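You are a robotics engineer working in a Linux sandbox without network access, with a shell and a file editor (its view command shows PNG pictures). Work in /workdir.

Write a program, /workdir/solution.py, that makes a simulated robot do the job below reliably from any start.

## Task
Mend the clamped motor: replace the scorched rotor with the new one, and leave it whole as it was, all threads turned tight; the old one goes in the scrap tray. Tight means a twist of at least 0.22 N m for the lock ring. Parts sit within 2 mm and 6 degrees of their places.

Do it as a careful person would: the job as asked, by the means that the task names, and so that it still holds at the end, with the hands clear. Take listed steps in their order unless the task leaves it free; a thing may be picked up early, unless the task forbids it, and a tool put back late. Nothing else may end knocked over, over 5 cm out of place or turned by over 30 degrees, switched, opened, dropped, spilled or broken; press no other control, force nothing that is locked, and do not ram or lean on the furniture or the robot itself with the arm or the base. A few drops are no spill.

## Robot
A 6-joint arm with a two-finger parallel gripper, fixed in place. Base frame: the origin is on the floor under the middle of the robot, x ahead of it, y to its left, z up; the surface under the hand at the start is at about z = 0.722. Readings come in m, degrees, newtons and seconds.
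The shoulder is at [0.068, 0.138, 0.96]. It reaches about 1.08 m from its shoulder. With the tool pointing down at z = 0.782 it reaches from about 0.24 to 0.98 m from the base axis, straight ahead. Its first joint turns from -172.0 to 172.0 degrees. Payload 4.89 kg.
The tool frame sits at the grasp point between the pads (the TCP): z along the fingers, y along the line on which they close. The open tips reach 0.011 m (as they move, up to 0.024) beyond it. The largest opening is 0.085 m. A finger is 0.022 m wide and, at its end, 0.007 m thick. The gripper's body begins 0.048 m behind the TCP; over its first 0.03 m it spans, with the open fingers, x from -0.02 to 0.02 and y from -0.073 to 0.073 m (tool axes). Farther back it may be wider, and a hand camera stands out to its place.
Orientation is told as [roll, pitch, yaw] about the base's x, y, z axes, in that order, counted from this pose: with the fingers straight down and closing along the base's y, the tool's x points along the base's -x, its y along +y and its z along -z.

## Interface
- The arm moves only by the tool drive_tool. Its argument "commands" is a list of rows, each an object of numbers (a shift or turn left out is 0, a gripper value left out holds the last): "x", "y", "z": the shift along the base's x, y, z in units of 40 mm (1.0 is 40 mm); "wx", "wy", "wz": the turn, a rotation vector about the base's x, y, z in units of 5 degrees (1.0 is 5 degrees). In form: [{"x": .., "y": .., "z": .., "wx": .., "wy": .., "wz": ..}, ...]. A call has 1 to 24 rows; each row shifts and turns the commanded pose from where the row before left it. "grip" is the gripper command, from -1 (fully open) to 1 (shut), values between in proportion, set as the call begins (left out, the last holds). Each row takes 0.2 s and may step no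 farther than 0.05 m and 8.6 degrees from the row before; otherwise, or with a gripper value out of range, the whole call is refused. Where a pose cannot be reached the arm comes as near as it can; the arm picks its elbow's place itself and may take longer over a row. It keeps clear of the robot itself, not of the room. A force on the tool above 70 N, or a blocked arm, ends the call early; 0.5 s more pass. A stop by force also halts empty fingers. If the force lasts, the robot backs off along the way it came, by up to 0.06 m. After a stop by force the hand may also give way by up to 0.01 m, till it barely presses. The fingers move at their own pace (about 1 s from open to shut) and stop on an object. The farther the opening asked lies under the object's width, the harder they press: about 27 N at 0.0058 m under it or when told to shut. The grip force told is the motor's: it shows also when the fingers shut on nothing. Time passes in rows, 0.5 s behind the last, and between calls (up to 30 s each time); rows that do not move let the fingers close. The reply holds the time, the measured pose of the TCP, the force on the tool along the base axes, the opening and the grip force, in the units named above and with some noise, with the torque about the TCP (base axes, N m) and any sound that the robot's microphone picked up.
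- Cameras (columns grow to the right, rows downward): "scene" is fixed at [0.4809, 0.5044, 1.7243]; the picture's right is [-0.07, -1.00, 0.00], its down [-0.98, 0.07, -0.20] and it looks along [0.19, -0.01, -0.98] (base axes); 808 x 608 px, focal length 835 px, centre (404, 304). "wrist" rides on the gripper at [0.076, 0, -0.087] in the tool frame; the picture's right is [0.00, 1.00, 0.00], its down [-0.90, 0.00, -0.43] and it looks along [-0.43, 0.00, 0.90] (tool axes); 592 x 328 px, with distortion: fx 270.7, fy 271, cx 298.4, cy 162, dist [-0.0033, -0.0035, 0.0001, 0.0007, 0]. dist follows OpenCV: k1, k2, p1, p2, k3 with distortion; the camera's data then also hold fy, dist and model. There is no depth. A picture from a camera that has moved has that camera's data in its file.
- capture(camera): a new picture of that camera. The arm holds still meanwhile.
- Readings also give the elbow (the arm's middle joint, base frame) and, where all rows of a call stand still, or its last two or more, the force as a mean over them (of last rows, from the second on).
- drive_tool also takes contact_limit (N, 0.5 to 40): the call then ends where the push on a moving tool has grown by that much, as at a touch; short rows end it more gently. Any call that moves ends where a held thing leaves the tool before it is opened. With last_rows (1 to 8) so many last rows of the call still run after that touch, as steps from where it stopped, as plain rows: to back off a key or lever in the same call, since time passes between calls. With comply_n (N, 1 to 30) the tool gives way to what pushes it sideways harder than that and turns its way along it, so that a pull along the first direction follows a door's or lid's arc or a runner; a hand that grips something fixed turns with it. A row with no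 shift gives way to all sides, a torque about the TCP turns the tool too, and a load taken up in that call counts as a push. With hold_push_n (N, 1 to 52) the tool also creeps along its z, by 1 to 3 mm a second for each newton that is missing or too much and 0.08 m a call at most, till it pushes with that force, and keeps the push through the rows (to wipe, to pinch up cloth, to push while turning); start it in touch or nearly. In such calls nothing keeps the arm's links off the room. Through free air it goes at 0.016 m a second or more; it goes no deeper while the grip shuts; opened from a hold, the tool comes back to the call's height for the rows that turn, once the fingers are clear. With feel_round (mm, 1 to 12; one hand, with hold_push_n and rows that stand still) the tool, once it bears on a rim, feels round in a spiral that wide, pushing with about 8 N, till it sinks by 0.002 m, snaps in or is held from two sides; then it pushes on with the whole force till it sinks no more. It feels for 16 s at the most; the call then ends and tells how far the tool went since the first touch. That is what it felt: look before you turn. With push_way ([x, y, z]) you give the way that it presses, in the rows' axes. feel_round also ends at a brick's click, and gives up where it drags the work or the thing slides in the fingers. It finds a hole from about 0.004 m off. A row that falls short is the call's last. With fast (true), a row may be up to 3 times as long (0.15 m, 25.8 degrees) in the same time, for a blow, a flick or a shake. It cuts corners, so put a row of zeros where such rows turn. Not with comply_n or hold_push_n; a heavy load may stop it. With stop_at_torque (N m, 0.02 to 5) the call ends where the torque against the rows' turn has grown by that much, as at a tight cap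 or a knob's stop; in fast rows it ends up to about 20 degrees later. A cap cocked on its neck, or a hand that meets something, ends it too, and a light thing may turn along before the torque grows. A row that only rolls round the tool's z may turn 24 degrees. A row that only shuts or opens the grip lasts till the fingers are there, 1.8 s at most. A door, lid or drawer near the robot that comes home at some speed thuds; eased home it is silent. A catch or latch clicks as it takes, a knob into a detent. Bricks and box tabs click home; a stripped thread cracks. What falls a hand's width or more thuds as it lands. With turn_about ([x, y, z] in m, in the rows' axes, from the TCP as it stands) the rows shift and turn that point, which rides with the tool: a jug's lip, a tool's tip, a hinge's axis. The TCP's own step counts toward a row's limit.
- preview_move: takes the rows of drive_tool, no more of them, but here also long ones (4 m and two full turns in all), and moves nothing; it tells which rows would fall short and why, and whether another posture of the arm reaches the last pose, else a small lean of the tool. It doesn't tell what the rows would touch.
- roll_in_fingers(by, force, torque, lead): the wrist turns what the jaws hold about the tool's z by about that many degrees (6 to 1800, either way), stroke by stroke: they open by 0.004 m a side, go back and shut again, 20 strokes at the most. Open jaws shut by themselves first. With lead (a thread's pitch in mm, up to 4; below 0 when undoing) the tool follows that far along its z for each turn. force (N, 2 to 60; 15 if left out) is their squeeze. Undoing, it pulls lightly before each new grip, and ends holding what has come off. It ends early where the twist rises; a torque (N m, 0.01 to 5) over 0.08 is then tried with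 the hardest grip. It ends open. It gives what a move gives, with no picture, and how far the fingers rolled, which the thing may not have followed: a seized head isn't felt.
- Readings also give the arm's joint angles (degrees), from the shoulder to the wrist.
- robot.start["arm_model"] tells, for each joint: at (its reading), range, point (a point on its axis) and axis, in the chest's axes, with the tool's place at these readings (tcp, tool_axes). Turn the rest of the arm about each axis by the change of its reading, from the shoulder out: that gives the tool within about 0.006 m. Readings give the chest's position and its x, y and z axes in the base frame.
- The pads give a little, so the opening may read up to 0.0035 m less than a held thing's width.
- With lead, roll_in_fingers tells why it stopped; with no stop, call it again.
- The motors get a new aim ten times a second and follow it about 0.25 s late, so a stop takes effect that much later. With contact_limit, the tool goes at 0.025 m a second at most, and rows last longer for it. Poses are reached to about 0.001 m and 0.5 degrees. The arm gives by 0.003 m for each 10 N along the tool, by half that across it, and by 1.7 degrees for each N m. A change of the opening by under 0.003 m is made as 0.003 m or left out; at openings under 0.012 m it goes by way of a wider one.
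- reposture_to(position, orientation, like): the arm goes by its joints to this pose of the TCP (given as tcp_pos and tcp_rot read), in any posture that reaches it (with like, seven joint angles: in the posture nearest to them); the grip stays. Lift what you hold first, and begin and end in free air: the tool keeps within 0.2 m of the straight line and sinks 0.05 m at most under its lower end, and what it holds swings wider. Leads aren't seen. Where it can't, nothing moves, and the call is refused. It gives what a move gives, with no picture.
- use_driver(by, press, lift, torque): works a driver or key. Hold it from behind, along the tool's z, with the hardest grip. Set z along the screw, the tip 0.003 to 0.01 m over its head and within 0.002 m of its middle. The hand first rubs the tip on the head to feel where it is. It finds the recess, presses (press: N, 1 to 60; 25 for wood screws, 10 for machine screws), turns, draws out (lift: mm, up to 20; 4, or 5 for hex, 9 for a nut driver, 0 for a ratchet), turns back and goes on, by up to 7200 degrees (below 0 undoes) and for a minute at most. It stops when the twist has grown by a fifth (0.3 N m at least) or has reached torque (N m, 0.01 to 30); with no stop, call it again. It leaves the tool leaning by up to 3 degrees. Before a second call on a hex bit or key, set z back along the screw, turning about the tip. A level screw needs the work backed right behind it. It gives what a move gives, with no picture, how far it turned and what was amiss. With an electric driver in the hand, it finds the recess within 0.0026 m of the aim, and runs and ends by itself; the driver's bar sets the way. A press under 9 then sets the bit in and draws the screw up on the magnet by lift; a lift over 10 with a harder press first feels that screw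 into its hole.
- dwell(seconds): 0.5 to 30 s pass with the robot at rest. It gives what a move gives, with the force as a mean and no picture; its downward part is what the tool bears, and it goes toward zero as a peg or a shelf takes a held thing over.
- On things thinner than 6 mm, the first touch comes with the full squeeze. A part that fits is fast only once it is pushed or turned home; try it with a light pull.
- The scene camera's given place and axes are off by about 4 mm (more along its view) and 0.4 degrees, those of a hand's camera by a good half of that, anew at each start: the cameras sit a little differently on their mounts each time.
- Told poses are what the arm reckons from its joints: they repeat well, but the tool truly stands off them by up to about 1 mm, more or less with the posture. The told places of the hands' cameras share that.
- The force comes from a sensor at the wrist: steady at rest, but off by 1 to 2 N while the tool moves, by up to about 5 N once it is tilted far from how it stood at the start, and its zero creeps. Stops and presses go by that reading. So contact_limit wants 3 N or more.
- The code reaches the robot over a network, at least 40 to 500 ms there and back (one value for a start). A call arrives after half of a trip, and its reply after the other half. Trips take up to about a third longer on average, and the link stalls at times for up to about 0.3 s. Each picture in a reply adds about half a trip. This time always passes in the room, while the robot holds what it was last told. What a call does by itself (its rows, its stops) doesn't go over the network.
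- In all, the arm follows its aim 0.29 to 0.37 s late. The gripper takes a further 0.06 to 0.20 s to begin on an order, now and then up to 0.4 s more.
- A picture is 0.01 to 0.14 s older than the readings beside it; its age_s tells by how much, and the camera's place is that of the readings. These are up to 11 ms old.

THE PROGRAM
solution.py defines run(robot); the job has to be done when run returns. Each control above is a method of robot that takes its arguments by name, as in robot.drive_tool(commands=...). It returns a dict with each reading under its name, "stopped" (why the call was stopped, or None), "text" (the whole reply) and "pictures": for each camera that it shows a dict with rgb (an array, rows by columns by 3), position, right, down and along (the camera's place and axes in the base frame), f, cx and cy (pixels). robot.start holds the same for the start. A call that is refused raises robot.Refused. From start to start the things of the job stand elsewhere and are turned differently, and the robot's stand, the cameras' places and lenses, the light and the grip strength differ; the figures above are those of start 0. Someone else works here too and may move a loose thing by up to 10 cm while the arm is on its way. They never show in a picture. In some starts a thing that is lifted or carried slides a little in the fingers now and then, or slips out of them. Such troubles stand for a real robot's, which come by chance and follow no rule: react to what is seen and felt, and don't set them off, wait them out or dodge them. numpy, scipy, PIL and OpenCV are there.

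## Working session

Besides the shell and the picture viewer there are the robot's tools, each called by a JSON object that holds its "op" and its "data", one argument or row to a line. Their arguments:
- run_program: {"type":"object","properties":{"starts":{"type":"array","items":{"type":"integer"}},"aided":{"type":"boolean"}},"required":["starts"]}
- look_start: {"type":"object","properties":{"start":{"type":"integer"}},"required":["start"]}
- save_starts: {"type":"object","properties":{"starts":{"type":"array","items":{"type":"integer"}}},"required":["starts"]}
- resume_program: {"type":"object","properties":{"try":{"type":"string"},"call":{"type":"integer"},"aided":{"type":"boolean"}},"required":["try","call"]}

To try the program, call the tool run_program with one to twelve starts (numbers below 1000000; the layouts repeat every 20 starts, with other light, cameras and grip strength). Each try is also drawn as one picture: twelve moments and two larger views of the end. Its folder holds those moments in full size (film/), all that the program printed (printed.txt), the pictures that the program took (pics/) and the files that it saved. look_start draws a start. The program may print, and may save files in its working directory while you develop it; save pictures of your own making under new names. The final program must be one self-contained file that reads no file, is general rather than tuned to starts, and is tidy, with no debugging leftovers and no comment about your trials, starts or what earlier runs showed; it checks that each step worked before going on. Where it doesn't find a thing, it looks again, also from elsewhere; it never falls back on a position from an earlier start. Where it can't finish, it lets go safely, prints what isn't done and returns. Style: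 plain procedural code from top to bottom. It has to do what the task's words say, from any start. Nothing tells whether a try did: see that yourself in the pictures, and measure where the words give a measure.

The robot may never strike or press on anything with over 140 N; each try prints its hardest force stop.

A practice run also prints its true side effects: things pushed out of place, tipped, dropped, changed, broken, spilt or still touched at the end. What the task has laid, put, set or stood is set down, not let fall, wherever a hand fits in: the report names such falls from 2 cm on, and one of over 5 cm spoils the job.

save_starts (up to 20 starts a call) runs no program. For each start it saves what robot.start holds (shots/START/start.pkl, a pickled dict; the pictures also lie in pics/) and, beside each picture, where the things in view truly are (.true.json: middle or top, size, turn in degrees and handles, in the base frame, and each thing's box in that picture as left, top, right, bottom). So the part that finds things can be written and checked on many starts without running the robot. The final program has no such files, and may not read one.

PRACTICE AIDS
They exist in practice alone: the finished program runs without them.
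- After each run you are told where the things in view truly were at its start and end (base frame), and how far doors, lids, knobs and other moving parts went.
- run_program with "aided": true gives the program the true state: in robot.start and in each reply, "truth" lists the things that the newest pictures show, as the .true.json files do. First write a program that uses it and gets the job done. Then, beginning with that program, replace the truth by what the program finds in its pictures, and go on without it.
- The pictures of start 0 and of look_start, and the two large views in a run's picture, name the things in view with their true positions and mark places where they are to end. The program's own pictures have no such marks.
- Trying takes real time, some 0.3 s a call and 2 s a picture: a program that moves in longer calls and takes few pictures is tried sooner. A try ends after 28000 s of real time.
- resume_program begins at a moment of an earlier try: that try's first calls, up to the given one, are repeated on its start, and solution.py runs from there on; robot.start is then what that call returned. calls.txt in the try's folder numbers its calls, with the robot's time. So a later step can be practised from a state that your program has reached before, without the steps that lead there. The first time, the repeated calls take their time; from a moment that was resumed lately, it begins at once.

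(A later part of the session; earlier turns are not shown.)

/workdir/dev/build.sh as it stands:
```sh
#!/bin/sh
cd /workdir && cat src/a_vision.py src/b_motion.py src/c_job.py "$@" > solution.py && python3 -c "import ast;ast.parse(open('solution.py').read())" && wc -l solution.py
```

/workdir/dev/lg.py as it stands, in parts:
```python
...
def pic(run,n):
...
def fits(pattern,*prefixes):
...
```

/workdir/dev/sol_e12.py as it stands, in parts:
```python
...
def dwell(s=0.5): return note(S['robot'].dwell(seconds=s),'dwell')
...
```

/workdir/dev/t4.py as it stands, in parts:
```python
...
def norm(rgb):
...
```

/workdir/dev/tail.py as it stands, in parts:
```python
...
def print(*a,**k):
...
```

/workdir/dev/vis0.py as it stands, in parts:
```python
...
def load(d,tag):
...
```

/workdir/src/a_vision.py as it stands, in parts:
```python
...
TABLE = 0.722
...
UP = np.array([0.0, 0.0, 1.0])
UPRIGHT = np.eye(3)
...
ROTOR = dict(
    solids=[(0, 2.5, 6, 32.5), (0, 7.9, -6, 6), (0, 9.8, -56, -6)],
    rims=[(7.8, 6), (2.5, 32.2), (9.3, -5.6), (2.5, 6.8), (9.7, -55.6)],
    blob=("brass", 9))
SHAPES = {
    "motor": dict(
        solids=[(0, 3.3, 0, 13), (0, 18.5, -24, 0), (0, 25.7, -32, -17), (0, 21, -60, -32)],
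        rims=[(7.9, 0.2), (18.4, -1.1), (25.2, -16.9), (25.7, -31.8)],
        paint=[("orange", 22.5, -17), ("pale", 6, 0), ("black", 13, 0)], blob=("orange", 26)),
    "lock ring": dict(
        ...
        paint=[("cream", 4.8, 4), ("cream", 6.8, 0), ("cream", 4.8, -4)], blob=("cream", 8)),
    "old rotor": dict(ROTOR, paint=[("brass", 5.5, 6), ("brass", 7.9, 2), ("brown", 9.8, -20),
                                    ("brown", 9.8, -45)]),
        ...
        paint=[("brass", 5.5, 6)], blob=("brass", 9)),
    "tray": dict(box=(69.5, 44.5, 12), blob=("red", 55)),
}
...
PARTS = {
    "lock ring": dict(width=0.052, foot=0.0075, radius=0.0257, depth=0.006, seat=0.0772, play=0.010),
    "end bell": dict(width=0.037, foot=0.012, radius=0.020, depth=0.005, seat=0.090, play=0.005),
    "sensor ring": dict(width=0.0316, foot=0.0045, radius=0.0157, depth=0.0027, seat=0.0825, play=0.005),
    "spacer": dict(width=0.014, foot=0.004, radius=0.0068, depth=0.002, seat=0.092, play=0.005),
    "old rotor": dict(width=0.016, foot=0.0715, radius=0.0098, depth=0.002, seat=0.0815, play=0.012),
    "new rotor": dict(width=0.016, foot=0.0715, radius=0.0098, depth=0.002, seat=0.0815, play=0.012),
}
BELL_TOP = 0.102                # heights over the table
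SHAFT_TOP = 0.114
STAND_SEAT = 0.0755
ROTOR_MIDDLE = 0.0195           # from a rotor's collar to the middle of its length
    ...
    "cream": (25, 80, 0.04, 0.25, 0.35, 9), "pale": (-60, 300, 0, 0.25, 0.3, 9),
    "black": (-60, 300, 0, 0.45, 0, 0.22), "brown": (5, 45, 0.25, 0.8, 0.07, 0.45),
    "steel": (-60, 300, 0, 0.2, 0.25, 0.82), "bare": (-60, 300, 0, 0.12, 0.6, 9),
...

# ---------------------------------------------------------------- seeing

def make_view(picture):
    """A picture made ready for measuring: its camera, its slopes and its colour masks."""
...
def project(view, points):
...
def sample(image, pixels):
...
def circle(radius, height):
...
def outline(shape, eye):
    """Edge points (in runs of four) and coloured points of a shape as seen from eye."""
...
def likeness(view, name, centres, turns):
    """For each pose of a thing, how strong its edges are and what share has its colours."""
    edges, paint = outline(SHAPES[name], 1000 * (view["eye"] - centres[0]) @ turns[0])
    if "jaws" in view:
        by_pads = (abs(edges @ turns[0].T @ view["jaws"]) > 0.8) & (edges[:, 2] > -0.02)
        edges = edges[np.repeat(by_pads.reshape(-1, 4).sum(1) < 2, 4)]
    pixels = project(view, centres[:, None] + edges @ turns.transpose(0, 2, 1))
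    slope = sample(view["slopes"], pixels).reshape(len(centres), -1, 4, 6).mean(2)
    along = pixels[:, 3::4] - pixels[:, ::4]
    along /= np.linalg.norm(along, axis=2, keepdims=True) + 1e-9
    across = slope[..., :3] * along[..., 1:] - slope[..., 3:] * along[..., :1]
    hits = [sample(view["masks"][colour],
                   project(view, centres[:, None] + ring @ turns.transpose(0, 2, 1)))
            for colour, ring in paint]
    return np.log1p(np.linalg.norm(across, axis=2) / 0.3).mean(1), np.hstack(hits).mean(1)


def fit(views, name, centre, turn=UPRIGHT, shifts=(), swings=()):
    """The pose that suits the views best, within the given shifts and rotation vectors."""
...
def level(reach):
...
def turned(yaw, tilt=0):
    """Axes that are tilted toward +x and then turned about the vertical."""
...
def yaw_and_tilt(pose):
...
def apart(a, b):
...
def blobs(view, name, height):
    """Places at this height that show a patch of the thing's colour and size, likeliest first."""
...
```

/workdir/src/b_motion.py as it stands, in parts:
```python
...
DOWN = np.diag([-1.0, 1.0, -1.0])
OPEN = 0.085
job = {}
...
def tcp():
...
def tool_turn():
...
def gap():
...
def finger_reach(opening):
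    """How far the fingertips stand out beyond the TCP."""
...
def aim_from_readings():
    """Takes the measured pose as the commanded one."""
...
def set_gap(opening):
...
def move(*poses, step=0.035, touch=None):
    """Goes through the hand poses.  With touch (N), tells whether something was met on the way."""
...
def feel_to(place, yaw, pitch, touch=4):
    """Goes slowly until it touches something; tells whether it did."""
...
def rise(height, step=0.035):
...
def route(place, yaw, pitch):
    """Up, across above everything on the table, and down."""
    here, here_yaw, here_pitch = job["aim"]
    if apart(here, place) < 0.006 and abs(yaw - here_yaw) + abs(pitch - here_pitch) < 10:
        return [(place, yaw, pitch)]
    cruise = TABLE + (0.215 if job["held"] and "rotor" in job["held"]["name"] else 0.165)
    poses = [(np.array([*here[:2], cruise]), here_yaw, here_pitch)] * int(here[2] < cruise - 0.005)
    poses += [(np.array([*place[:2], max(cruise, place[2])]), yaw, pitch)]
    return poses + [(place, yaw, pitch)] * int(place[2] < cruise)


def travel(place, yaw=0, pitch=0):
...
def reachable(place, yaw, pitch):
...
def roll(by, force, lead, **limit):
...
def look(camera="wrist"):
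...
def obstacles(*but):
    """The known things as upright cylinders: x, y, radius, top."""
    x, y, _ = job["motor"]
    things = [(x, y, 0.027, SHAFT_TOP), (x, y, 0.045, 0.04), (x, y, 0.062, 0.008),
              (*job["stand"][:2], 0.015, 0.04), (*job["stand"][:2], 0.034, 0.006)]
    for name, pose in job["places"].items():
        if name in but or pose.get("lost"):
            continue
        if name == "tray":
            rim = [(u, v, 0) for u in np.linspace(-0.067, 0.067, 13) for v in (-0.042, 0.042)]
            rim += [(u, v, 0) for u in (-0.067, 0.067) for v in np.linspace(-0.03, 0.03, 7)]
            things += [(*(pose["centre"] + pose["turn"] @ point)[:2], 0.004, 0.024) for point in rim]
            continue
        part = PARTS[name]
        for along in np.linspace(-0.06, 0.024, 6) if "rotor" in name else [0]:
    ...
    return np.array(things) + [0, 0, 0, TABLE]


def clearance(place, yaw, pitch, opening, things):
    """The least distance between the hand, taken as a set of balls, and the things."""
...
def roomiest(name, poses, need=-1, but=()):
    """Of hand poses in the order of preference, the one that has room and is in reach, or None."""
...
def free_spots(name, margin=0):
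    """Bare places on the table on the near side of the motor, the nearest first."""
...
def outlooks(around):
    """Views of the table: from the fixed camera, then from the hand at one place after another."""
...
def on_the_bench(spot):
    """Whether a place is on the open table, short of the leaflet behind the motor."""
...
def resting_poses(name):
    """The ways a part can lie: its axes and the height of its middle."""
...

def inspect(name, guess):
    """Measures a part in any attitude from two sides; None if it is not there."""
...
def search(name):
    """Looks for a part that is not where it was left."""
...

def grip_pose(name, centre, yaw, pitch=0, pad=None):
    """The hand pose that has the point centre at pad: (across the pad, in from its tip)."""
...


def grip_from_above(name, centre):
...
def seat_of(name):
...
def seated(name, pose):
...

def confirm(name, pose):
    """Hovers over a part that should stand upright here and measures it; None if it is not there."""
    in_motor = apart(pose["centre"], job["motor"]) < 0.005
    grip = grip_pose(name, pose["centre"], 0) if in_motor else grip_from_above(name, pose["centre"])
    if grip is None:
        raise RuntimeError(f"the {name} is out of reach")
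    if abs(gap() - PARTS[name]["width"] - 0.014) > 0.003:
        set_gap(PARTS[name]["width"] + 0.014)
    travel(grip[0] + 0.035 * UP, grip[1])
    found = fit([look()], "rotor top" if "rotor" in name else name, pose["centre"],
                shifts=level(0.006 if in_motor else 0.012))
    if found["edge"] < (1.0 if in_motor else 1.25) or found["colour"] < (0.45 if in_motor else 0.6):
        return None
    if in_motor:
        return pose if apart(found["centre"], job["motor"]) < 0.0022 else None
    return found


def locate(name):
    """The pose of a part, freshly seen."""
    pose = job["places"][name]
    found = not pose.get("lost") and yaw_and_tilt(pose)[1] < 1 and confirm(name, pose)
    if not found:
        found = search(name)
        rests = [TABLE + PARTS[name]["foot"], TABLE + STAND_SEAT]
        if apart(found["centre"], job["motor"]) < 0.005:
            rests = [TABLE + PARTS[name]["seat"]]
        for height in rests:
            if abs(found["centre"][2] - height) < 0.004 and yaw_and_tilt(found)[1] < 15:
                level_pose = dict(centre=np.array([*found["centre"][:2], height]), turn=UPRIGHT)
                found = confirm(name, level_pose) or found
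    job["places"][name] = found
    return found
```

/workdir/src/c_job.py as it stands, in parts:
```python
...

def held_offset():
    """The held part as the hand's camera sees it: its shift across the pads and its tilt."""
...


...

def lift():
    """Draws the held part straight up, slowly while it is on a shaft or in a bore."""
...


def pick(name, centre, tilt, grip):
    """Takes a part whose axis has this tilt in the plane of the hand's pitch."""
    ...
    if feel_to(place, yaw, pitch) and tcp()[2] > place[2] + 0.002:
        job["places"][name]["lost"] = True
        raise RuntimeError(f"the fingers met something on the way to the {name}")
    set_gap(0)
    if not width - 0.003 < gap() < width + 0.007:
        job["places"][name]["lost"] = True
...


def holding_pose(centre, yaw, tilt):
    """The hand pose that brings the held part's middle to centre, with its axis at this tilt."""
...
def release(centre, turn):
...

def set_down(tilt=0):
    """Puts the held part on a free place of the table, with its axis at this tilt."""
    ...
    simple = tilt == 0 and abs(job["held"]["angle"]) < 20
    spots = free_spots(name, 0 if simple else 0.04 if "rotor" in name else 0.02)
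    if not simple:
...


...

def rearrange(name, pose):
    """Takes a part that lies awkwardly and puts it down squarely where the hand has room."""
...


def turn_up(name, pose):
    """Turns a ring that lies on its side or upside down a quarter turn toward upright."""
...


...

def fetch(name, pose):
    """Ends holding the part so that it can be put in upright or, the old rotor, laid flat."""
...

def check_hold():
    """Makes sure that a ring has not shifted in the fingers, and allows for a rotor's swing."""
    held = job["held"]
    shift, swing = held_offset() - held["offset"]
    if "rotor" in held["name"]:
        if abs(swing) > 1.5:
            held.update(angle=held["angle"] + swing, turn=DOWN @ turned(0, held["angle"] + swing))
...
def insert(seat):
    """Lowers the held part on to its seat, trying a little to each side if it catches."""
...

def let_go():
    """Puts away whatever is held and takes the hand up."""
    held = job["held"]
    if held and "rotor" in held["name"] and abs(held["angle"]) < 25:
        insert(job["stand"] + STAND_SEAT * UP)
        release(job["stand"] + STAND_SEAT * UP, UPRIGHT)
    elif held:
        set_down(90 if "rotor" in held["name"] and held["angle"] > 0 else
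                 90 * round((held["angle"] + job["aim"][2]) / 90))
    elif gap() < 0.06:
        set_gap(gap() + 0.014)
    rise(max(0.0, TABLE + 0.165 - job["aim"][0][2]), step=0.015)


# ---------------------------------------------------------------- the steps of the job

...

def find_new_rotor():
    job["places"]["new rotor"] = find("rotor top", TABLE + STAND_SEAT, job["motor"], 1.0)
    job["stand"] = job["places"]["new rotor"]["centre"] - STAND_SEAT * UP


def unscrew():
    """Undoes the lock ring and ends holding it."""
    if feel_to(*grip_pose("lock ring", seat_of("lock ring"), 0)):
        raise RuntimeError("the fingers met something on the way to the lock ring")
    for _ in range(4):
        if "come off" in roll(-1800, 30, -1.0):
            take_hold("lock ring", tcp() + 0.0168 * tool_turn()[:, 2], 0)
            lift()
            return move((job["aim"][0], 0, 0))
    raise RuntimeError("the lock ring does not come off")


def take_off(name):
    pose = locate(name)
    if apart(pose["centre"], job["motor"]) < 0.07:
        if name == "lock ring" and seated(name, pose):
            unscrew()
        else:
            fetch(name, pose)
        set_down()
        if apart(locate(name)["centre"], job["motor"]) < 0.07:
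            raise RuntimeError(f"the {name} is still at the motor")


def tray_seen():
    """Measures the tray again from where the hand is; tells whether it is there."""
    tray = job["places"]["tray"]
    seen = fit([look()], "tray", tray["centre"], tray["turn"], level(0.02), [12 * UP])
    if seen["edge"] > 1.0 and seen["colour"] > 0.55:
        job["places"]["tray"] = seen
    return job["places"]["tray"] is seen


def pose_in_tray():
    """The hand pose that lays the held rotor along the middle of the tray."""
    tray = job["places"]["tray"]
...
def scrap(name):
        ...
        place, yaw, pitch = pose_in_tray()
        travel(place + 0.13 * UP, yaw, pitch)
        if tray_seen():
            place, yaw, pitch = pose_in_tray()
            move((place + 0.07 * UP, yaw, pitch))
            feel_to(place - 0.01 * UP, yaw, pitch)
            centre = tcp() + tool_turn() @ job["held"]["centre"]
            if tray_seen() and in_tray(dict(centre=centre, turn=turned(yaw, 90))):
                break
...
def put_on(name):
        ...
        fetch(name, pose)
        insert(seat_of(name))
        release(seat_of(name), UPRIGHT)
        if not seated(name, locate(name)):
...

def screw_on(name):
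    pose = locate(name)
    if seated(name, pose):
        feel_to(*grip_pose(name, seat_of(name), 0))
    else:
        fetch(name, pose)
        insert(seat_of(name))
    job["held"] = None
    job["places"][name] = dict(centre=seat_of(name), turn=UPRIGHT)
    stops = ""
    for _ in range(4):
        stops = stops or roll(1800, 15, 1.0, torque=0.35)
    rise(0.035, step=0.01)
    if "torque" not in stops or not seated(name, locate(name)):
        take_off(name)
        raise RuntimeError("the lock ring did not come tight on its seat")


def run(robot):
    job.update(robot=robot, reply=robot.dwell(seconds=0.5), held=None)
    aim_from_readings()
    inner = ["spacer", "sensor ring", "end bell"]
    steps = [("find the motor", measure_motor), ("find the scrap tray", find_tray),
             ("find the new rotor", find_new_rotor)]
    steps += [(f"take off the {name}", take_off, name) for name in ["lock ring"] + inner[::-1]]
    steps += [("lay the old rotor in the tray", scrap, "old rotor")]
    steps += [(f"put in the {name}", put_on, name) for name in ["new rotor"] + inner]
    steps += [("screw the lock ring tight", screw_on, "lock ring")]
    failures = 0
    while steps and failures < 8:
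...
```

```bash
cd /workdir && cat > /tmp/t2.py <<'E'
import sys; sys.path.insert(0,'dev')
from lg import *
def hsv(rgb):
    rgb=rgb.astype(np.float32); grey=rgb[::4,::4].reshape(-1,3); grey=grey[grey.min(1)>=.7*grey.max(1)]
    white=np.median(grey[grey.sum(1)>=np.percentile(grey.sum(1),40)],axis=0)
    h=cv2.cvtColor(cv2.GaussianBlur(rgb,(0,0),.8)/white,cv2.COLOR_RGB2HSV); h[...,0]=(h[...,0]+60)%360-60; return h
k=0
for run,n,st,l in list(fits('FIT scrap old','019','020'))+list(fits('RES inspect (old|new) rotor.*true','020'))[::4]:
    d=pic(run,n); name='old rotor' if 'old' in l else 'new rotor'; c=np.array(eval(re.search(r'(\[.*?\])',l).group(1)))
    f=max((fit([d['view']],name,c,turned(y,90),level(.003),[12*UP]) for y in range(0,360,20)),key=lambda p:p['score'])
    e,p=outline(SHAPES[name],1000*(d['view']['eye']-f['centre'])@f['turn']); H=hsv(d['rgb']); s=''
    for col,ring in p:
        uv=project(d['view'],f['centre']+ring@f['turn'].T)[None]; s+=' %s %d %.2f'%(col,len(ring),sample(d['view']['masks'][col],uv).mean())
    pts=np.vstack([r for c_,r in p[-2:]]); v=cv2.remap(H,project(d['view'],f['centre']+pts@f['turn'].T)[None].astype(np.float32),None,cv2.INTER_NEAREST)[0]
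    print(run,n,name,'%.2f'%f['edge'],s,np.percentile(v,[20,50,80],axis=0).T.round(2).tolist() if 0 else np.percentile(v,[20,50,80],axis=0).T.ravel())
E
python3 /tmp/t2.py; grep -h "sensor ring" runs/020_start8/log.txt | cut -c1-150 | tail -3; python3 - <<'E'
import sys; sys.path.insert(0,'/workdir/dev')
import pickle,glob
last=None
for f in sorted(glob.glob('/workdir/runs/020_start8/*.pkl')):
    d=pickle.load(open(f,'rb')); T=[t['centre'] for t in d['truth'] if t['name']=='sensor ring' and 'centre' in t]
    if T and T!=last: print(f[-7:],T,d['stack'],d['tcp_pos'],d['tcp_rot']); last=T
E
```

```text
019_start1 26 old rotor 1.42  brass 21 0.28 brass 17 0.35 brown 21 0.99 brown 21 0.81 [ 6.95 10.38 16.21  0.57  0.68  0.73  0.25  0.28  0.34]
020_start2 28 old rotor 1.26  brass 21 0.31 brass 17 0.37 brown 21 0.68 brown 21 0.79 [ 7.36 11.9  17.41  0.62  0.71  0.77  0.21  0.24  0.27]
020_start22 26 old rotor 1.29  brass 21 0.20 brass 17 0.33 brown 21 0.89 brown 21 0.82 [ 5.34  8.51 15.61  0.55  0.64  0.7   0.2   0.24  0.28]
020_start4 26 old rotor 1.46  brass 21 0.21 brass 17 0.37 brown 21 0.82 brown 21 0.99 [ 5.77  9.08 16.16  0.58  0.62  0.69  0.22  0.25  0.31]
020_start5 26 old rotor 1.25  brass 21 0.27 brass 17 0.38 brown 21 0.87 brown 21 0.86 [ 6.07 10.8  16.62  0.64  0.72  0.77  0.19  0.22  0.27]
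020_start6 26 old rotor 1.34  brass 21 0.21 brass 17 0.35 brown 21 0.66 brown 21 0.74 [ 5.13 10.99 16.28  0.6   0.66  0.8   0.22  0.27  0.32]
020_start9 40 old rotor 1.35  brass 21 0.33 brass 17 0.42 brown 21 0.86 brown 21 0.88 [ 5.99 10.2  14.92  0.54  0.63  0.7   0.21  0.29  0.33]
020_start0 42 old rotor 1.47  brass 17 0.63 brown 21 0.77 brown 21 0.70 [19.06 20.38 24.31  0.18  0.44  0.55  0.22  0.32  0.45]
020_start0 122 old rotor 1.51  brass 17 0.58 brown 21 0.72 brown 21 0.73 [17.77 19.87 23.82  0.18  0.44  0.54  0.22  0.32  0.48]
020_start28 28 old rotor 1.45  brass 17 0.55 brown 21 0.76 brown 21 0.73 [19.24 20.33 22.14  0.24  0.45  0.55  0.2   0.26  0.44]
020_start28 92 old rotor 1.47  brass 17 0.62 brown 21 0.78 brown 21 0.74 [19.34 20.56 25.7   0.23  0.46  0.57  0.22  0.27  0.43]
020_start3 50 old rotor 1.49  brass 17 0.66 brown 21 0.77 brown 21 0.69 [16.45 18.9  21.35  0.25  0.44  0.55  0.24  0.34  0.48]
020_start3 114 old rotor 1.47  brass 17 0.61 brown 21 0.69 brown 21 0.75 [17.67 19.24 22.13  0.19  0.45  0.57  0.22  0.32  0.51]
020_start32 50 old rotor 1.54  brass 18 0.53 brown 22 0.78 brown 22 0.91 [17.67 19.09 21.27  0.3   0.47  0.55  0.23  0.29  0.4 ]
020_start32 62 old rotor 1.51  brass 17 0.50 brown 22 0.82 brown 22 0.83 [17.22 19.83 21.24  0.34  0.49  0.54  0.21  0.28  0.37]
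020_start6 29 old rotor 1.38  brass 12 0.35 brass 17 0.30 brown 21 0.72 brown 21 0.69 [ 5.88 11.06 16.67  0.63  0.7   0.81  0.18  0.24  0.32]
020_start7 86 old rotor 1.63  brass 17 0.66 brown 21 0.71 brown 21 0.69 [18.42 19.99 22.79  0.18  0.42  0.51  0.23  0.3   0.47]
020_start8 38 old rotor 1.54  brass 17 0.60 brown 21 0.90 brown 21 0.82 [17.28 18.71 21.46  0.3   0.46  0.57  0.25  0.3   0.4 ]
020_start8 102 old rotor 1.58  brass 17 0.58 brown 21 0.92 brown 21 0.80 [17.19 17.9  19.64  0.28  0.45  0.55  0.26  0.3   0.41]
    FIT held_offset sensor ring edge 1.45 col 0.73 [0.6351, 0.398, 0.8045] tilt 1.1 err [0.1, -1.0, -0.5] ttilt 0
    FIT confirm sensor ring edge 1.77 col 0.94 [0.5104, 0.2858, 0.7265] tilt 0.0 err [0.4, -0.2, 0.5] ttilt 0
PRINT Not done: lay the old rotor in the tray; put in the new rotor; put in the spacer; put in the sensor ring; put in the end bell; screw the lock ri
016.pkl [[0.635, 0.4, 0.804]] ['take_off', 'locate', 'confirm', 'look'] [0.6347, 0.3984, 0.8603] [-0.1, 0.1, 0.0]
017.pkl [[0.635, 0.399, 0.805]] ['take_off', 'fetch', 'pick', 'take_hold', 'held_offset', 'look'] [0.6348, 0.3989, 0.8248] [0.0, 0.0, 0.0]
018.pkl [[0.51, 0.286, 0.726]] ['take_off', 'locate', 'confirm', 'look'] [0.5101, 0.2874, 0.7822] [0.4, -0.2, 0.0]
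```

```bash
cd /workdir && python3 - <<'E'
def sub(path, pairs):
    s=open(path).read()
    for a,b in pairs:
        assert s.count(a)==1,(path,s.count(a),a)
        s=s.replace(a,b)
    open(path,'w').write(s)
def between(path,start,end,new):
    s=open(path).read(); a=s.index(start); b=s.index(end,a) if end else len(s)
    open(path,'w').write(s[:a]+new+s[b:])
open('dev/ed.py','w').write('''def sub(path, pairs):
    s=open(path).read()
    for a,b in pairs:
        assert s.count(a)==1,(path,s.count(a),a)
        s=s.replace(a,b)
    open(path,'w').write(s)
def between(path,start,end,new):
    s=open(path).read(); a=s.index(start); b=s.index(end,a) if end else len(s)
    open(path,'w').write(s[:a]+new+s[b:])
A,B,C='/workdir/src/a_vision.py','/workdir/src/b_motion.py','/workdir/src/c_job.py'
''')
A,B,C='src/a_vision.py','src/b_motion.py','src/c_job.py'
between(A,'    "old rotor": dict(ROTOR','    "tray": dict(box','''    "old rotor": dict(ROTOR, paint=COLLAR + [("brown", 8.6, height) for height in (-14, -32, -48)]),
    "new rotor": dict(ROTOR, paint=COLLAR + [("steel", 8.6, height) for height in (-14, -32, -48)]),
    "rotor top": dict(
        solids=ROTOR["solids"][:2], rims=[(7.8, 6), (7.9, -5.8), (2.5, 32.2), (2.5, 6.8)],
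        paint=COLLAR[:1], blob=("brass", 9)),
''')
sub(A,[('SHAPES = {\n','COLLAR = [("brass", 5.5, 4.9), ("brass", 6.7, 0)]\nSHAPES = {\n'),
 ('''seat=0.0815, play=0.012),
    "new''','''seat=0.0815, play=0.025),
    "new'''),('seat=0.0815, play=0.012)','seat=0.0815, play=0.025)'),
 ('"brown": (5, 45, 0.25, 0.8, 0.07, 0.45)','"brown": (2, 45, 0.25, 0.8, 0.07, 0.5)'),
 ('''    return np.log1p(np.linalg.norm(across, axis=2) / 0.3).mean(1), np.hstack(hits).mean(1)''',
  '''    return (np.log1p(np.linalg.norm(across, axis=2) / 0.3).mean(1),
            np.hstack(hits).mean(1) if hits else np.zeros(len(centres)))''')])

sub(B,[('''    cruise = TABLE + (0.215 if job["held"] and "rotor" in job["held"]["name"] else 0.165)
''','''    held = job["held"]
    hanging = held and "rotor" in held["name"] and held["angle"] + min(here_pitch, pitch) < 70
    cruise = TABLE + (0.215 if hanging else 0.165)
'''),
('''(*job["stand"][:2], 0.034, 0.006)]
''','''(*job["stand"][:2], 0.034, 0.006), *job["bumps"]]
'''),
])
between(B,'def inspect(','def grip_pose(','''def chips_show(views, pose):
    """Whether the sensor ring's chips are on the face that this pose has for its top."""
    axis = pose["turn"][:, 2]
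    facing = [axis @ (view["eye"] - pose["centre"]) for view in views]
    best = np.argmax(np.abs(facing))
    ring = pose["centre"] + circle(12.5, np.copysign(4.5, facing[best])) / 1000 @ pose["turn"].T
    green = sample(views[best]["masks"]["green"], project(views[best], ring[None])).mean()
    return (green < 0.85) == (facing[best] > 0)


def inspect(name, guess):
    """Measures a part in any attitude from two sides; None if it is not there."""
    things = obstacles(name)
    place = np.array([*guess[:2], guess[2] + 0.11])
    if min(clearance(place, yaw, 0, OPEN, things) for yaw in (0, 45, 90)) < 0.015:
        place[2] = max(place[2], TABLE + 0.165)
    views, across, anchors = [], [], []
    for yaw in (90, 0):
        if not reachable(place, yaw, 0):
            return None
        travel(place, yaw)
        view = look()
        spots = [spot for spot in blobs(view, name, guess[2]) if apart(spot, guess) < 0.04]
        if not spots:
            return None
        ray = (spots[0] - view["eye"]) / np.linalg.norm(spots[0] - view["eye"])
        views.append(view)
        across.append(np.eye(3) - np.outer(ray, ray))
        anchors.append(across[-1] @ view["eye"])
    centre = np.linalg.solve(sum(across), sum(anchors))
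    shape = name
    turns = [turn for turn, _ in resting_poses(name)]
    if "rotor" not in name:
        turns += [turned(yaw, tilt) for tilt in (40, 140) for yaw in range(0, 360, 60)]
    elif centre[2] > TABLE + 0.06:
        shape, turns = "rotor top", [UPRIGHT]
    poses = [fit(views, shape, centre, turn, 0.007 * np.eye(3), 20 * turn.T[:2]) for turn in turns]
    poses = sorted(poses, key=lambda pose: -pose["score"])[:3]
    pose = max((fit(views, shape, pose["centre"], pose["turn"], 0.003 * np.eye(3), 8 * pose["turn"].T[:2])
                for pose in poses), key=lambda pose: pose["score"])
    if pose["edge"] < 0.95 or pose["colour"] < 0.55:
        return None
    if (name == "spacer" and pose["turn"][2, 2] < 0) or (name == "sensor ring" and not chips_show(views, pose)):
        pose["turn"] = pose["turn"] @ DOWN
    for other in neighbours(name, pose["centre"]):
        known = job["places"][other]
        seen = fit(views, other, known["centre"], known["turn"], level(0.02))
        if seen["edge"] > 1.0 and seen["colour"] > 0.5:
            known["centre"] = seen["centre"]
    return pose


def neighbours(name, centre):
    """The rings that are parked near a place, the nearest first."""
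    parked = [(apart(pose["centre"], centre), other) for other, pose in job["places"].items()
              if other in RINGS and other != name and not pose.get("lost")
              and apart(pose["centre"], job["motor"]) > 0.03]
    return [other for distance, other in sorted(parked) if distance < 0.1]


def search(name):
    """Looks for a part that is not where it was left."""
    last = job["places"][name]["centre"]
    job["places"][name]["lost"] = True
    set_gap(OPEN)
    for holder in [job["motor"]] + [job["stand"]] * (name == "new rotor"):
        pose = apart(last, holder) < 0.05 and inspect(name, holder + PARTS[name]["seat"] * UP)
        if pose:
            return pose
    travel(np.array([min(last[0], job["motor"][0]) - 0.02, last[1], TABLE + 0.24]))
    tried = [pose["centre"] for other, pose in job["places"].items()
             if other != "tray" and not pose.get("lost") and SHAPES[other]["blob"][0] == SHAPES[name]["blob"][0]]
    for view in chain([look()], outlooks(job["motor"])):
        spots = [spot for spot in blobs(view, name, TABLE + 0.01) if on_the_bench(spot)
                 and all(apart(spot, other) > 0.012 for other in tried)]
        poses = [max((fit([view], name, np.array([*spot[:2], TABLE + height]), turn, level(0.012))
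                      for turn, height in resting_poses(name)), key=lambda pose: pose["score"])
                 for spot in spots[:8]]
        for guess in sorted(poses, key=lambda pose: -pose["score"])[:3]:
            if guess["edge"] > 0.8 and guess["colour"] > 0.5:
                pose = inspect(name, guess["centre"])
                if pose:
                    return pose
                tried.append(guess["centre"])
    raise RuntimeError(f"the {name} was not found")


''')
between(B,'def confirm(',None,'''def confirm(name, pose):
    """Hovers over a part that should stand upright here and measures it; None if it is not there."""
    in_motor = apart(pose["centre"], job["motor"]) < 0.005
    grip = grip_pose(name, pose["centre"], 0) if in_motor else grip_from_above(name, pose["centre"])
    if grip is None:
        raise RuntimeError(f"the {name} is out of reach")
    if abs(gap() - PARTS[name]["width"] - 0.014) > 0.003:
        set_gap(PARTS[name]["width"] + 0.014)
    travel(grip[0] + 0.035 * UP, grip[1])
    found = fit([look()], "rotor top" if "rotor" in name else name, pose["centre"],
                shifts=level(0.006 if in_motor else 0.012))
    edge, colour = (0.85, 0.7) if "rotor" in name else (1.0, 0.45) if in_motor else (1.2, 0.6)
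    if found["edge"] < edge or found["colour"] < colour:
        return None
    if in_motor:
        return dict(pose, seen=found["centre"]) if apart(found["centre"], job["motor"]) < 0.0022 else None
    return found


def locate(name):
    """The pose of a part, freshly seen."""
    pose = job["places"][name]
    found = not pose.get("lost") and yaw_and_tilt(pose)[1] == 0 and confirm(name, pose)
    if not found:
        found = search(name)
        if yaw_and_tilt(found)[1] < (8 if name in ("lock ring", "end bell") else 12):
            centre = found["centre"]
            rest = TABLE + (PARTS[name]["seat"] if apart(centre, job["motor"]) < 0.005 else
                            STAND_SEAT if "rotor" in name else PARTS[name]["foot"])
            height = rest if abs(centre[2] - rest) < 0.002 else centre[2]
            found = confirm(name, dict(centre=np.array([*centre[:2], height]), turn=UPRIGHT)) or found
    job["places"][name] = found
    return found
''')
sub(A,[('BELL_TOP = 0.102 ','RINGS = ["lock ring", "end bell", "sensor ring", "spacer"]       # from the outside in\nBELL_TOP = 0.102 ')])

between(C,'def held_offset(','def lift(','''def held_pose():
    """The held part as the hand's camera sees it: how far it has shifted and swung in the fingers."""
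    held, axes = job["held"], tool_turn()
    view = dict(look(), jaws=axes[:, 1] / (gap() / 2))
    centre, turn = tcp() + axes @ held["centre"], axes @ held["turn"]
    way, reach = (turn[:, 2], 0.022) if "rotor" in held["name"] else (axes[:, 0], 0.009)
    seen = fit([view], held["name"], centre, turn, [0.001 * axes[:, 1], reach * way], [15 * axes[:, 1]])
    swing = Rotation.from_matrix(seen["turn"] @ turn.T).as_rotvec(degrees=True)
    return np.array([(seen["centre"] - centre) @ way, swing @ axes[:, 1]])


def take_hold(name, centre, tilt):
    """Notes how the part lies in the shut fingers."""
    inside = tool_turn().T @ (centre - tcp())
    angle = tilt - job["aim"][2]
    job["bumps"] = []
    job["held"] = dict(name=name, centre=inside * [1, 0, 1], angle=angle, gap=gap(),
                       turn=DOWN @ turned(0, angle))
    if name in RINGS:
        job["held"]["at first"] = held_pose()


''')
sub(C,[('''        job["places"][name]["lost"] = True
        raise RuntimeError(f"the fingers met''','''        job["places"][name]["lost"] = True
        tips = [tcp() + tool_turn() @ [0, side * (gap() / 2 + 0.004), finger_reach(gap())] for side in (-1, 1)]
        job["bumps"] += [(x, y, 0.002, z - TABLE) for x, y, z in tips]
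        raise RuntimeError(f"the fingers met'''),
('if not width - 0.003 < gap() < width + 0.007:','if not -0.003 < gap() - width < (0.007 if tilt else 0.003):'),
])
between(C,'def rearrange(','def turn_up(','''def make_room(name, centre, grip):
    """If the hand has no room for this grip, parks the nearest ring elsewhere; tells whether it did."""
    if grip and clearance(*grip, PARTS[name]["width"] + 0.014, obstacles(name)) > 0.002:
        return False
    for other in neighbours(name, centre)[:1]:
        pose = locate(other)
        if yaw_and_tilt(pose)[1] == 0 and apart(pose["centre"], centre) < 0.07:
            pick(other, pose["centre"], 0, grip_from_above(other, pose["centre"]))
            set_down(margin=0.02)
            return True
    return False


def rearrange(name, pose):
    """Takes a part that lies awkwardly and puts it down squarely where the hand has room."""
    yaw, tilt = yaw_and_tilt(pose)
    square = 90 if "rotor" in name else 90 * round(tilt / 90)
    yaws = [yaw + (0 if square >= tilt else 180) + turns for turns in (0, -360)]
    if abs(square - tilt) < 15:
        yaws = [yaw + half for half in (0, -180, 180, -360)] if square == 90 else range(-120, 121, 15)
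    pad = (0, 0.005) if square == 90 else None
    grip = roomiest(name, [grip_pose(name, pose["centre"] - along * pose["turn"][:, 2], yaw, 0, pad)
                           for along in ((0.03, 0.02, 0.04, 0.012, 0.05, -0.004) if "rotor" in name else [0])
                           for yaw in sorted(yaws, key=abs)])
    if not make_room(name, pose["centre"] - ROTOR_MIDDLE * ("rotor" in name) * pose["turn"][:, 2], grip):
        x, _, z = turned(grip[1] if grip else 0).T @ pose["turn"][:, 2]
        tilt = np.degrees(np.arctan2(x, z))
        pick(name, pose["centre"], tilt, grip)
        set_down(np.copysign(square, tilt))


''')
sub(C,[('def set_down(tilt=0):','def set_down(tilt=0, margin=0):'),
('free_spots(name, 0 if simple else','free_spots(name, margin if simple else'),
])
between(C,'def fetch(','def let_go(','''def pick_lying_rotor(name, pose):
    """Takes the rotor from the table with the hand leaning; tells whether there was room for that."""
    yaw, tilt = yaw_and_tilt(pose)
    if abs(tilt - 90) > 8 or pose["centre"][2] > TABLE + 0.0125:
        return False
    centre = np.array([*pose["centre"][:2], TABLE + PARTS[name]["radius"]])
    if name == "old rotor":
        point, pitch, pad = centre - 0.02 * turned(yaw)[:, 0], 45, (-0.002, 0.003)
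    else:
        point, pitch, pad = centre, 60, (-0.0025, 0.002)
    grip = roomiest(name, [grip_pose(name, point, yaw + turns, pitch, pad) for turns in (0, 360, -360)], 0.004)
    if grip:
        pick(name, centre, 90, grip)
    return bool(grip)


def fetch(name, pose):
    """Ends holding the part so that it can be put in upright or, the old rotor, laid flat."""
    for _ in range(8):
        centre, tilt = pose["centre"], yaw_and_tilt(pose)[1]
        if name == "old rotor" and tilt < 15:
            grips = [grip_pose(name, centre, yaw, -45, (0.0096, 0.0014)) for yaw in (0, 30, -30, 60, -60)]
            return pick(name, centre, 0, roomiest(name, grips))
        if tilt == 0 or (name == "new rotor" and tilt < 15):
            grip = grip_pose(name, centre, job["aim"][1])
            if centre[2] > TABLE + 0.06 or not make_room(name, centre, grip):
                return pick(name, centre, 0, grip)
        elif name in RINGS:
            turn_up(name, pose)
        elif pick_lying_rotor(name, pose):
            return
        else:
            rearrange(name, pose)
        pose = locate(name)
    raise RuntimeError(f"the {name} could not be set upright")


def check_hold(first_try):
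    """Makes sure that a ring has not shifted in the fingers, and allows for it if a rotor has."""
    held = job["held"]
    shift, swing = held_pose() - held.get("at first", 0)
    if held["name"] in RINGS:
        if abs(shift) > 0.0015 or abs(np.radians(swing)) * PARTS[held["name"]]["radius"] > 0.0022:
            raise RuntimeError(f"the {held['name']} has shifted in the fingers")
        return
    if abs(shift) > 0.003:
        held["centre"] = held["centre"] + shift * held["turn"][:, 2]
    if abs(swing) > (8 if first_try else 1.5):
        held.update(angle=held["angle"] + swing, turn=DOWN @ turned(0, held["angle"] + swing))


def insert(seat, play):
    """Lowers the held part to within play of its seat, trying a little to each side if it catches."""
    name = job["held"]["name"]
    entry = TABLE + PARTS[name]["foot"] + (0.095 if "rotor" in name else SHAFT_TOP + 0.008) - seat[2]
    travel(*holding_pose(seat + (entry + 0.015 * ("rotor" in name)) * UP, 0, 0))
    for count, (x, y) in enumerate([(0, 0), (0, 0), (1, 0), (-1, 0), (0, 1), (0, -1), (2, 0), (-2, 0),
                                    (1, 1), (-1, -1), (1, -1), (-1, 1), (3, 0), (-3, 0)]):
        check_hold(count == 0)
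        place, yaw, pitch = holding_pose(seat + [0.0011 * x, 0.0011 * y, 0], 0, 0)
        move((place + entry * UP, yaw, pitch), step=0.008)
        feel_to(place - 0.004 * UP, yaw, pitch, touch=3.5)
        if tcp()[2] < place[2] + play:
            return
        move((np.array([*tcp()[:2], place[2] + entry]), yaw, pitch), step=0.008)
    raise RuntimeError(f"the {name} does not go in")


''')
between(C,'def let_go(','\n\n# ------','''def let_go():
    """Puts away whatever is held and takes the hand up."""
    held = job["held"]
    tilt = held and held["angle"] + job["aim"][2]
    if held and held["name"] in RINGS:
        set_down(90 * round(tilt / 90))
    elif held and held["angle"] > 25:
        set_down(90)
    elif held:
        insert(job["stand"] + STAND_SEAT * UP, 0.012)
        release(job["stand"] + STAND_SEAT * UP, UPRIGHT)
    elif gap() < 0.06:
        set_gap(gap() + 0.014)
    rise(max(0.0, TABLE + 0.165 - job["aim"][0][2]), step=0.015)
''')
between(C,'def find_new_rotor(','def tray_seen(','''def find_new_rotor():
    rough = find("rotor top", TABLE + STAND_SEAT, job["motor"], 1.0)["centre"]
    travel(rough + 0.12 * UP)
    pose = fit([look()], "rotor top", rough, shifts=level(0.025))
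    if pose["edge"] < 0.85 or pose["colour"] < 0.7:
        raise RuntimeError("the new rotor was not where it had seemed")
    job["places"]["new rotor"] = pose
    job["stand"] = pose["centre"] - STAND_SEAT * UP


def on_thread(pose):
    """Whether the lock ring sits squarely on the motor, screwed down or not."""
    return (apart(pose["centre"], job["motor"]) < 0.003 and yaw_and_tilt(pose)[1] < 8
            and pose["centre"][2] < seat_of("lock ring")[2] + PARTS["lock ring"]["play"])


def reach_round_ring(pose):
    set_gap(PARTS["lock ring"]["width"] + 0.014)
    place, yaw, pitch = grip_pose("lock ring", np.array([*job["motor"][:2], pose["centre"][2]]), 0)
    travel(place + 0.035 * UP)
    if feel_to(place, yaw, pitch):
        raise RuntimeError("the fingers met something on the way to the lock ring")


def unscrew(pose):
    """Undoes the lock ring and ends holding it."""
    reach_round_ring(pose)
    job["places"]["lock ring"]["lost"] = True
    for _ in range(4):
        if "come off" in roll(-1800, 30, -1.0):
            take_hold("lock ring", tcp() + 0.0168 * tool_turn()[:, 2], 0)
            lift()
            return move((job["aim"][0], 0, 0))
    raise RuntimeError("the lock ring does not come off")


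def parked(name, pose):
    """Whether a ring stands upright on the open table."""
    things = obstacles(name)
    room = (np.linalg.norm(things[:, :2] - pose["centre"][:2], axis=1) - things[:, 2]).min()
    return (yaw_and_tilt(pose)[1] == 0 and pose["centre"][2] < TABLE + PARTS[name]["foot"] + 0.001
            and room > PARTS[name]["radius"] + 0.02)


def take_off(name):
    for _ in range(3):
        pose = locate(name)
        if parked(name, pose):
            return
        if name == "lock ring" and on_thread(pose):
            job.setdefault("ring when tight", pose.get("seen", pose["centre"]))
            unscrew(pose)
        else:
            fetch(name, pose)
        set_down()
    raise RuntimeError(f"the {name} could not be parked")


''')
between(C,'def tray_seen(','def pose_in_tray(','''def tray_seen(colour):
    """Measures the tray again from where the hand is; tells whether that much of it shows."""
    tray = job["places"]["tray"]
    seen = fit([look()], "tray", tray["centre"], tray["turn"], level(0.02), [12 * UP])
    if seen["edge"] > 0.9 and seen["colour"] > colour:
        job["places"]["tray"] = seen
    return job["places"]["tray"] is seen


''')
sub(C,[('''        travel(place + 0.13 * UP, yaw, pitch)
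        if tray_seen():''','''        travel(place + turned(yaw) @ [0.08, 0, 0.13], yaw, pitch)
        if tray_seen(0.5):'''),
('''            move((place + 0.07 * UP, yaw, pitch))''','''            move((place + 0.13 * UP, yaw, pitch), (place + 0.07 * UP, yaw, pitch))'''),
('if tray_seen() and in_tray','if tray_seen(0.35) and in_tray'),
('''        insert(seat_of(name))
        release''','''        insert(seat_of(name), PARTS[name]["play"])
        release''')])
between(C,'def screw_on(','def run(','''def screw_on(name):
    pose = locate(name)
    if on_thread(pose):
        reach_round_ring(pose)
    else:
        fetch(name, pose)
        insert(seat_of(name), PARTS[name]["play"])
    job["held"] = None
    job["places"][name] = dict(centre=seat_of(name), turn=UPRIGHT)
    stop = ""
    for _ in range(4):
        stop = stop or roll(1800, 15, 1.0, torque=0.35)
    rise(0.035, step=0.01)
    pose = locate(name)
    if not ("torque" in stop and seated(name, pose)
            and apart(pose.get("seen", pose["centre"]), job["ring when tight"]) < 0.0009):
        take_off(name)
        raise RuntimeError("the lock ring did not come tight on its seat")


''')
between(C,'def run(','    failures = 0','''def run(robot):
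    job.update(robot=robot, reply=robot.dwell(seconds=0.5), held=None, bumps=[])
    aim_from_readings()
    steps = [("find the motor", measure_motor), ("find the scrap tray", find_tray),
             ("find the new rotor", find_new_rotor)]
    steps += [(f"take off the {name}", take_off, name) for name in RINGS]
    steps += [("lay the old rotor in the tray", scrap, "old rotor")]
    steps += [(f"put in the {name}", put_on, name) for name in ["new rotor"] + RINGS[:0:-1]]
    steps += [("screw the lock ring tight", screw_on, "lock ring")]
''')
E
cat > dev/tail.py <<'E'


# ---- dev harness
import pickle, time, traceback, os, sys
FAULT = dict(p=0.0, tumble=0.0, most=0, only=None)
_run, _fit = run, fit
def dlog(*a):
    with open('log.txt', 'a') as f: _print(*a, file=f)
NMS = {'lock ring':'lock ring','end bell':'end bell','sensor ring':'sensor ring','spacer':'rotor spacer','old rotor':'scorched rotor','new rotor':'new rotor','motor':'end bell','tray':'scrap tray'}
class Proxy:
    def __init__(s, r):
        s.r=r; s.Refused=r.Refused; s.start=r.start; s.n=0; s.truth=[]; s.calls=0; s.seen=[]; s.faults=0; s.prints=[]
        s.rng=np.random.default_rng(int(1e4*abs(sum(r.start['tcp_pos'])))+FAULT.get('seed',0))
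    def __getattr__(s, k):
        def f(**kw):
            st=[fr.name for fr in traceback.extract_stack() if fr.filename.endswith('solution.py') and fr.name not in('f','run','<genexpr>','<module>','wrapped')]
            r=inject(s,kw,st) if k=='drive_tool' and job.get('held') else None
            r=r or getattr(s.r,k)(**kw); s.calls+=1
            if k=='capture':
                s.n+=1; s.truth=r.get('truth',[])
                pickle.dump(dict(job['reply'],pictures=r['pictures'],truth=s.truth,mount=job.get('mount'),stack=st,held=job.get('held'),motor=job.get('motor'),stand=job.get('stand'),places=job.get('places')),open('%03d.pkl'%s.n,'wb'))
                dlog('  PIC',s.n,kw['camera'],'/'.join(st))
            elif k=='preview_move':
                if 'every' not in r['text']: dlog('  PRE',r['text'][:110])
            else: dlog('%d'%s.calls,'/'.join(st),'t=%.0f'%r['time_s'],r['tcp_pos'],r['tcp_rot'],'F',r['wrist_force'],'gap',r['finger_gap'],(r['stopped'] or '')[:70],[l for l in r['text'].split('\n') if l.startswith(('heard','fingers r'))] or '')
            return r
        return f
def inject(s,kw,st):
    h=job['held']
    if 'travel' not in st or any(h is x for x in s.seen) or s.faults>=FAULT['most']: return None
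    s.seen.append(h)
    if FAULT['only'] and h['name'] not in FAULT['only']: return None
    if st[:1]==['let_go'] or 'turn_up' in st or 'rearrange' in st or (st[0],h['name']) in s.seen or s.rng.random()>FAULT['p']: return None
    s.seen.append((st[0],h['name'])); s.faults+=1
    rows=kw['commands']; i=int(s.rng.integers(0,len(rows)+1)); r=None; tumble=s.rng.random()<FAULT['tumble'] and 'rotor' not in h['name']
    if i: r=s.r.drive_tool(commands=rows[:i]); s.calls+=1
    rest=rows[i:i+3] or [{}]
    if tumble and r and r['tcp_pos'][2]>.8 and apart(r['tcp_pos'],job['motor'])>.03:
        a=s.rng.uniform(.5,1.6)*s.rng.choice([-1,1]); r=s.r.drive_tool(commands=[dict(wy=float(a))]*8); s.calls+=1; rest=[{}]
    if r and r['stopped']: return r
    s.r.drive_tool(commands=rest,grip=float(1-2*(h['gap']+.012)/.085)); s.r.dwell(seconds=1.0); s.calls+=2
    r=dict(s.r.drive_tool(commands=[{}],grip=1.0),stopped='INJECTED: the held thing left the tool')
    dlog('FAULT',h['name'],st[0],'row',i,'of',len(rows),'tumble',tumble,r['tcp_pos']); return r
def fit(views,name,centre,*a,**k):
    p=_fit(views,name,centre,*a,**k); R=job['robot']; e=''
    who=traceback.extract_stack()[-2].name
    if who in('<listcomp>','<genexpr>','inspect','find','search','calibrated'): return p
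    for t in R.truth:
        if 'centre' in t and (t['name']==NMS.get(name) or name=='rotor top' and 'rotor'==t['name'][-5:] and apart(t['centre'],centre)<.03):
            c=np.array(t['centre'])+(.0195*p['turn'][:,2] if 'rotor' in name else .012*UP if name=='motor' else 0); e='err %s ttilt %s'%(np.round(1e3*(p['centre']-c),1).tolist(),t.get('tilt'))
    dlog('    FIT',who,name,'edge %.2f col %.2f'%(p['edge'],p['colour']),np.round(p['centre'],4).tolist(),'tilt %.1f'%yaw_and_tilt(p)[1],e); return p
def traced(fn):
    def wrapped(*a,**k):
        r=fn(*a,**k)
        T=a and [(t['centre'],t.get('tilt')) for t in job['robot'].truth if 'centre' in t and t['name']==NMS.get(a[0])]
        if isinstance(r,dict):
            c=r['centre']-.0195*r['turn'][:,2]*('rotor' in a[0])
            dlog('    RES',fn.__name__,a[0],np.round(c,4).tolist(),'yaw/tilt',np.round(yaw_and_tilt(r)).tolist(),'edge %.2f col %.2f'%(r.get('edge',0),r.get('colour',0)),'true',T)
        else: dlog('    RES',fn.__name__,a[:1],r if r is None else np.round(r,4).tolist(),*(['at',np.round(a[1],3).tolist(),'true',T] if a else []))
        return r
    return wrapped
find,inspect,held_pose=map(traced,(find,inspect,held_pose))
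_print=print
def print(*a,**k):
    dlog('PRINT',*a)
    if not a[0].startswith('Trouble'): _print(a[0][:60])
def run(robot):
    _run(Proxy(robot)); dlog('MOUNT',job['mount'].tolist(),np.array(job.get('motor')).tolist())
E
sed -i 's/held_offset/held_pose/' dev/stats.py; dev/build.sh dev/tail.py; python3 -m pyflakes solution.py 2>/dev/null | head
```

```text
1149 solution.py
```

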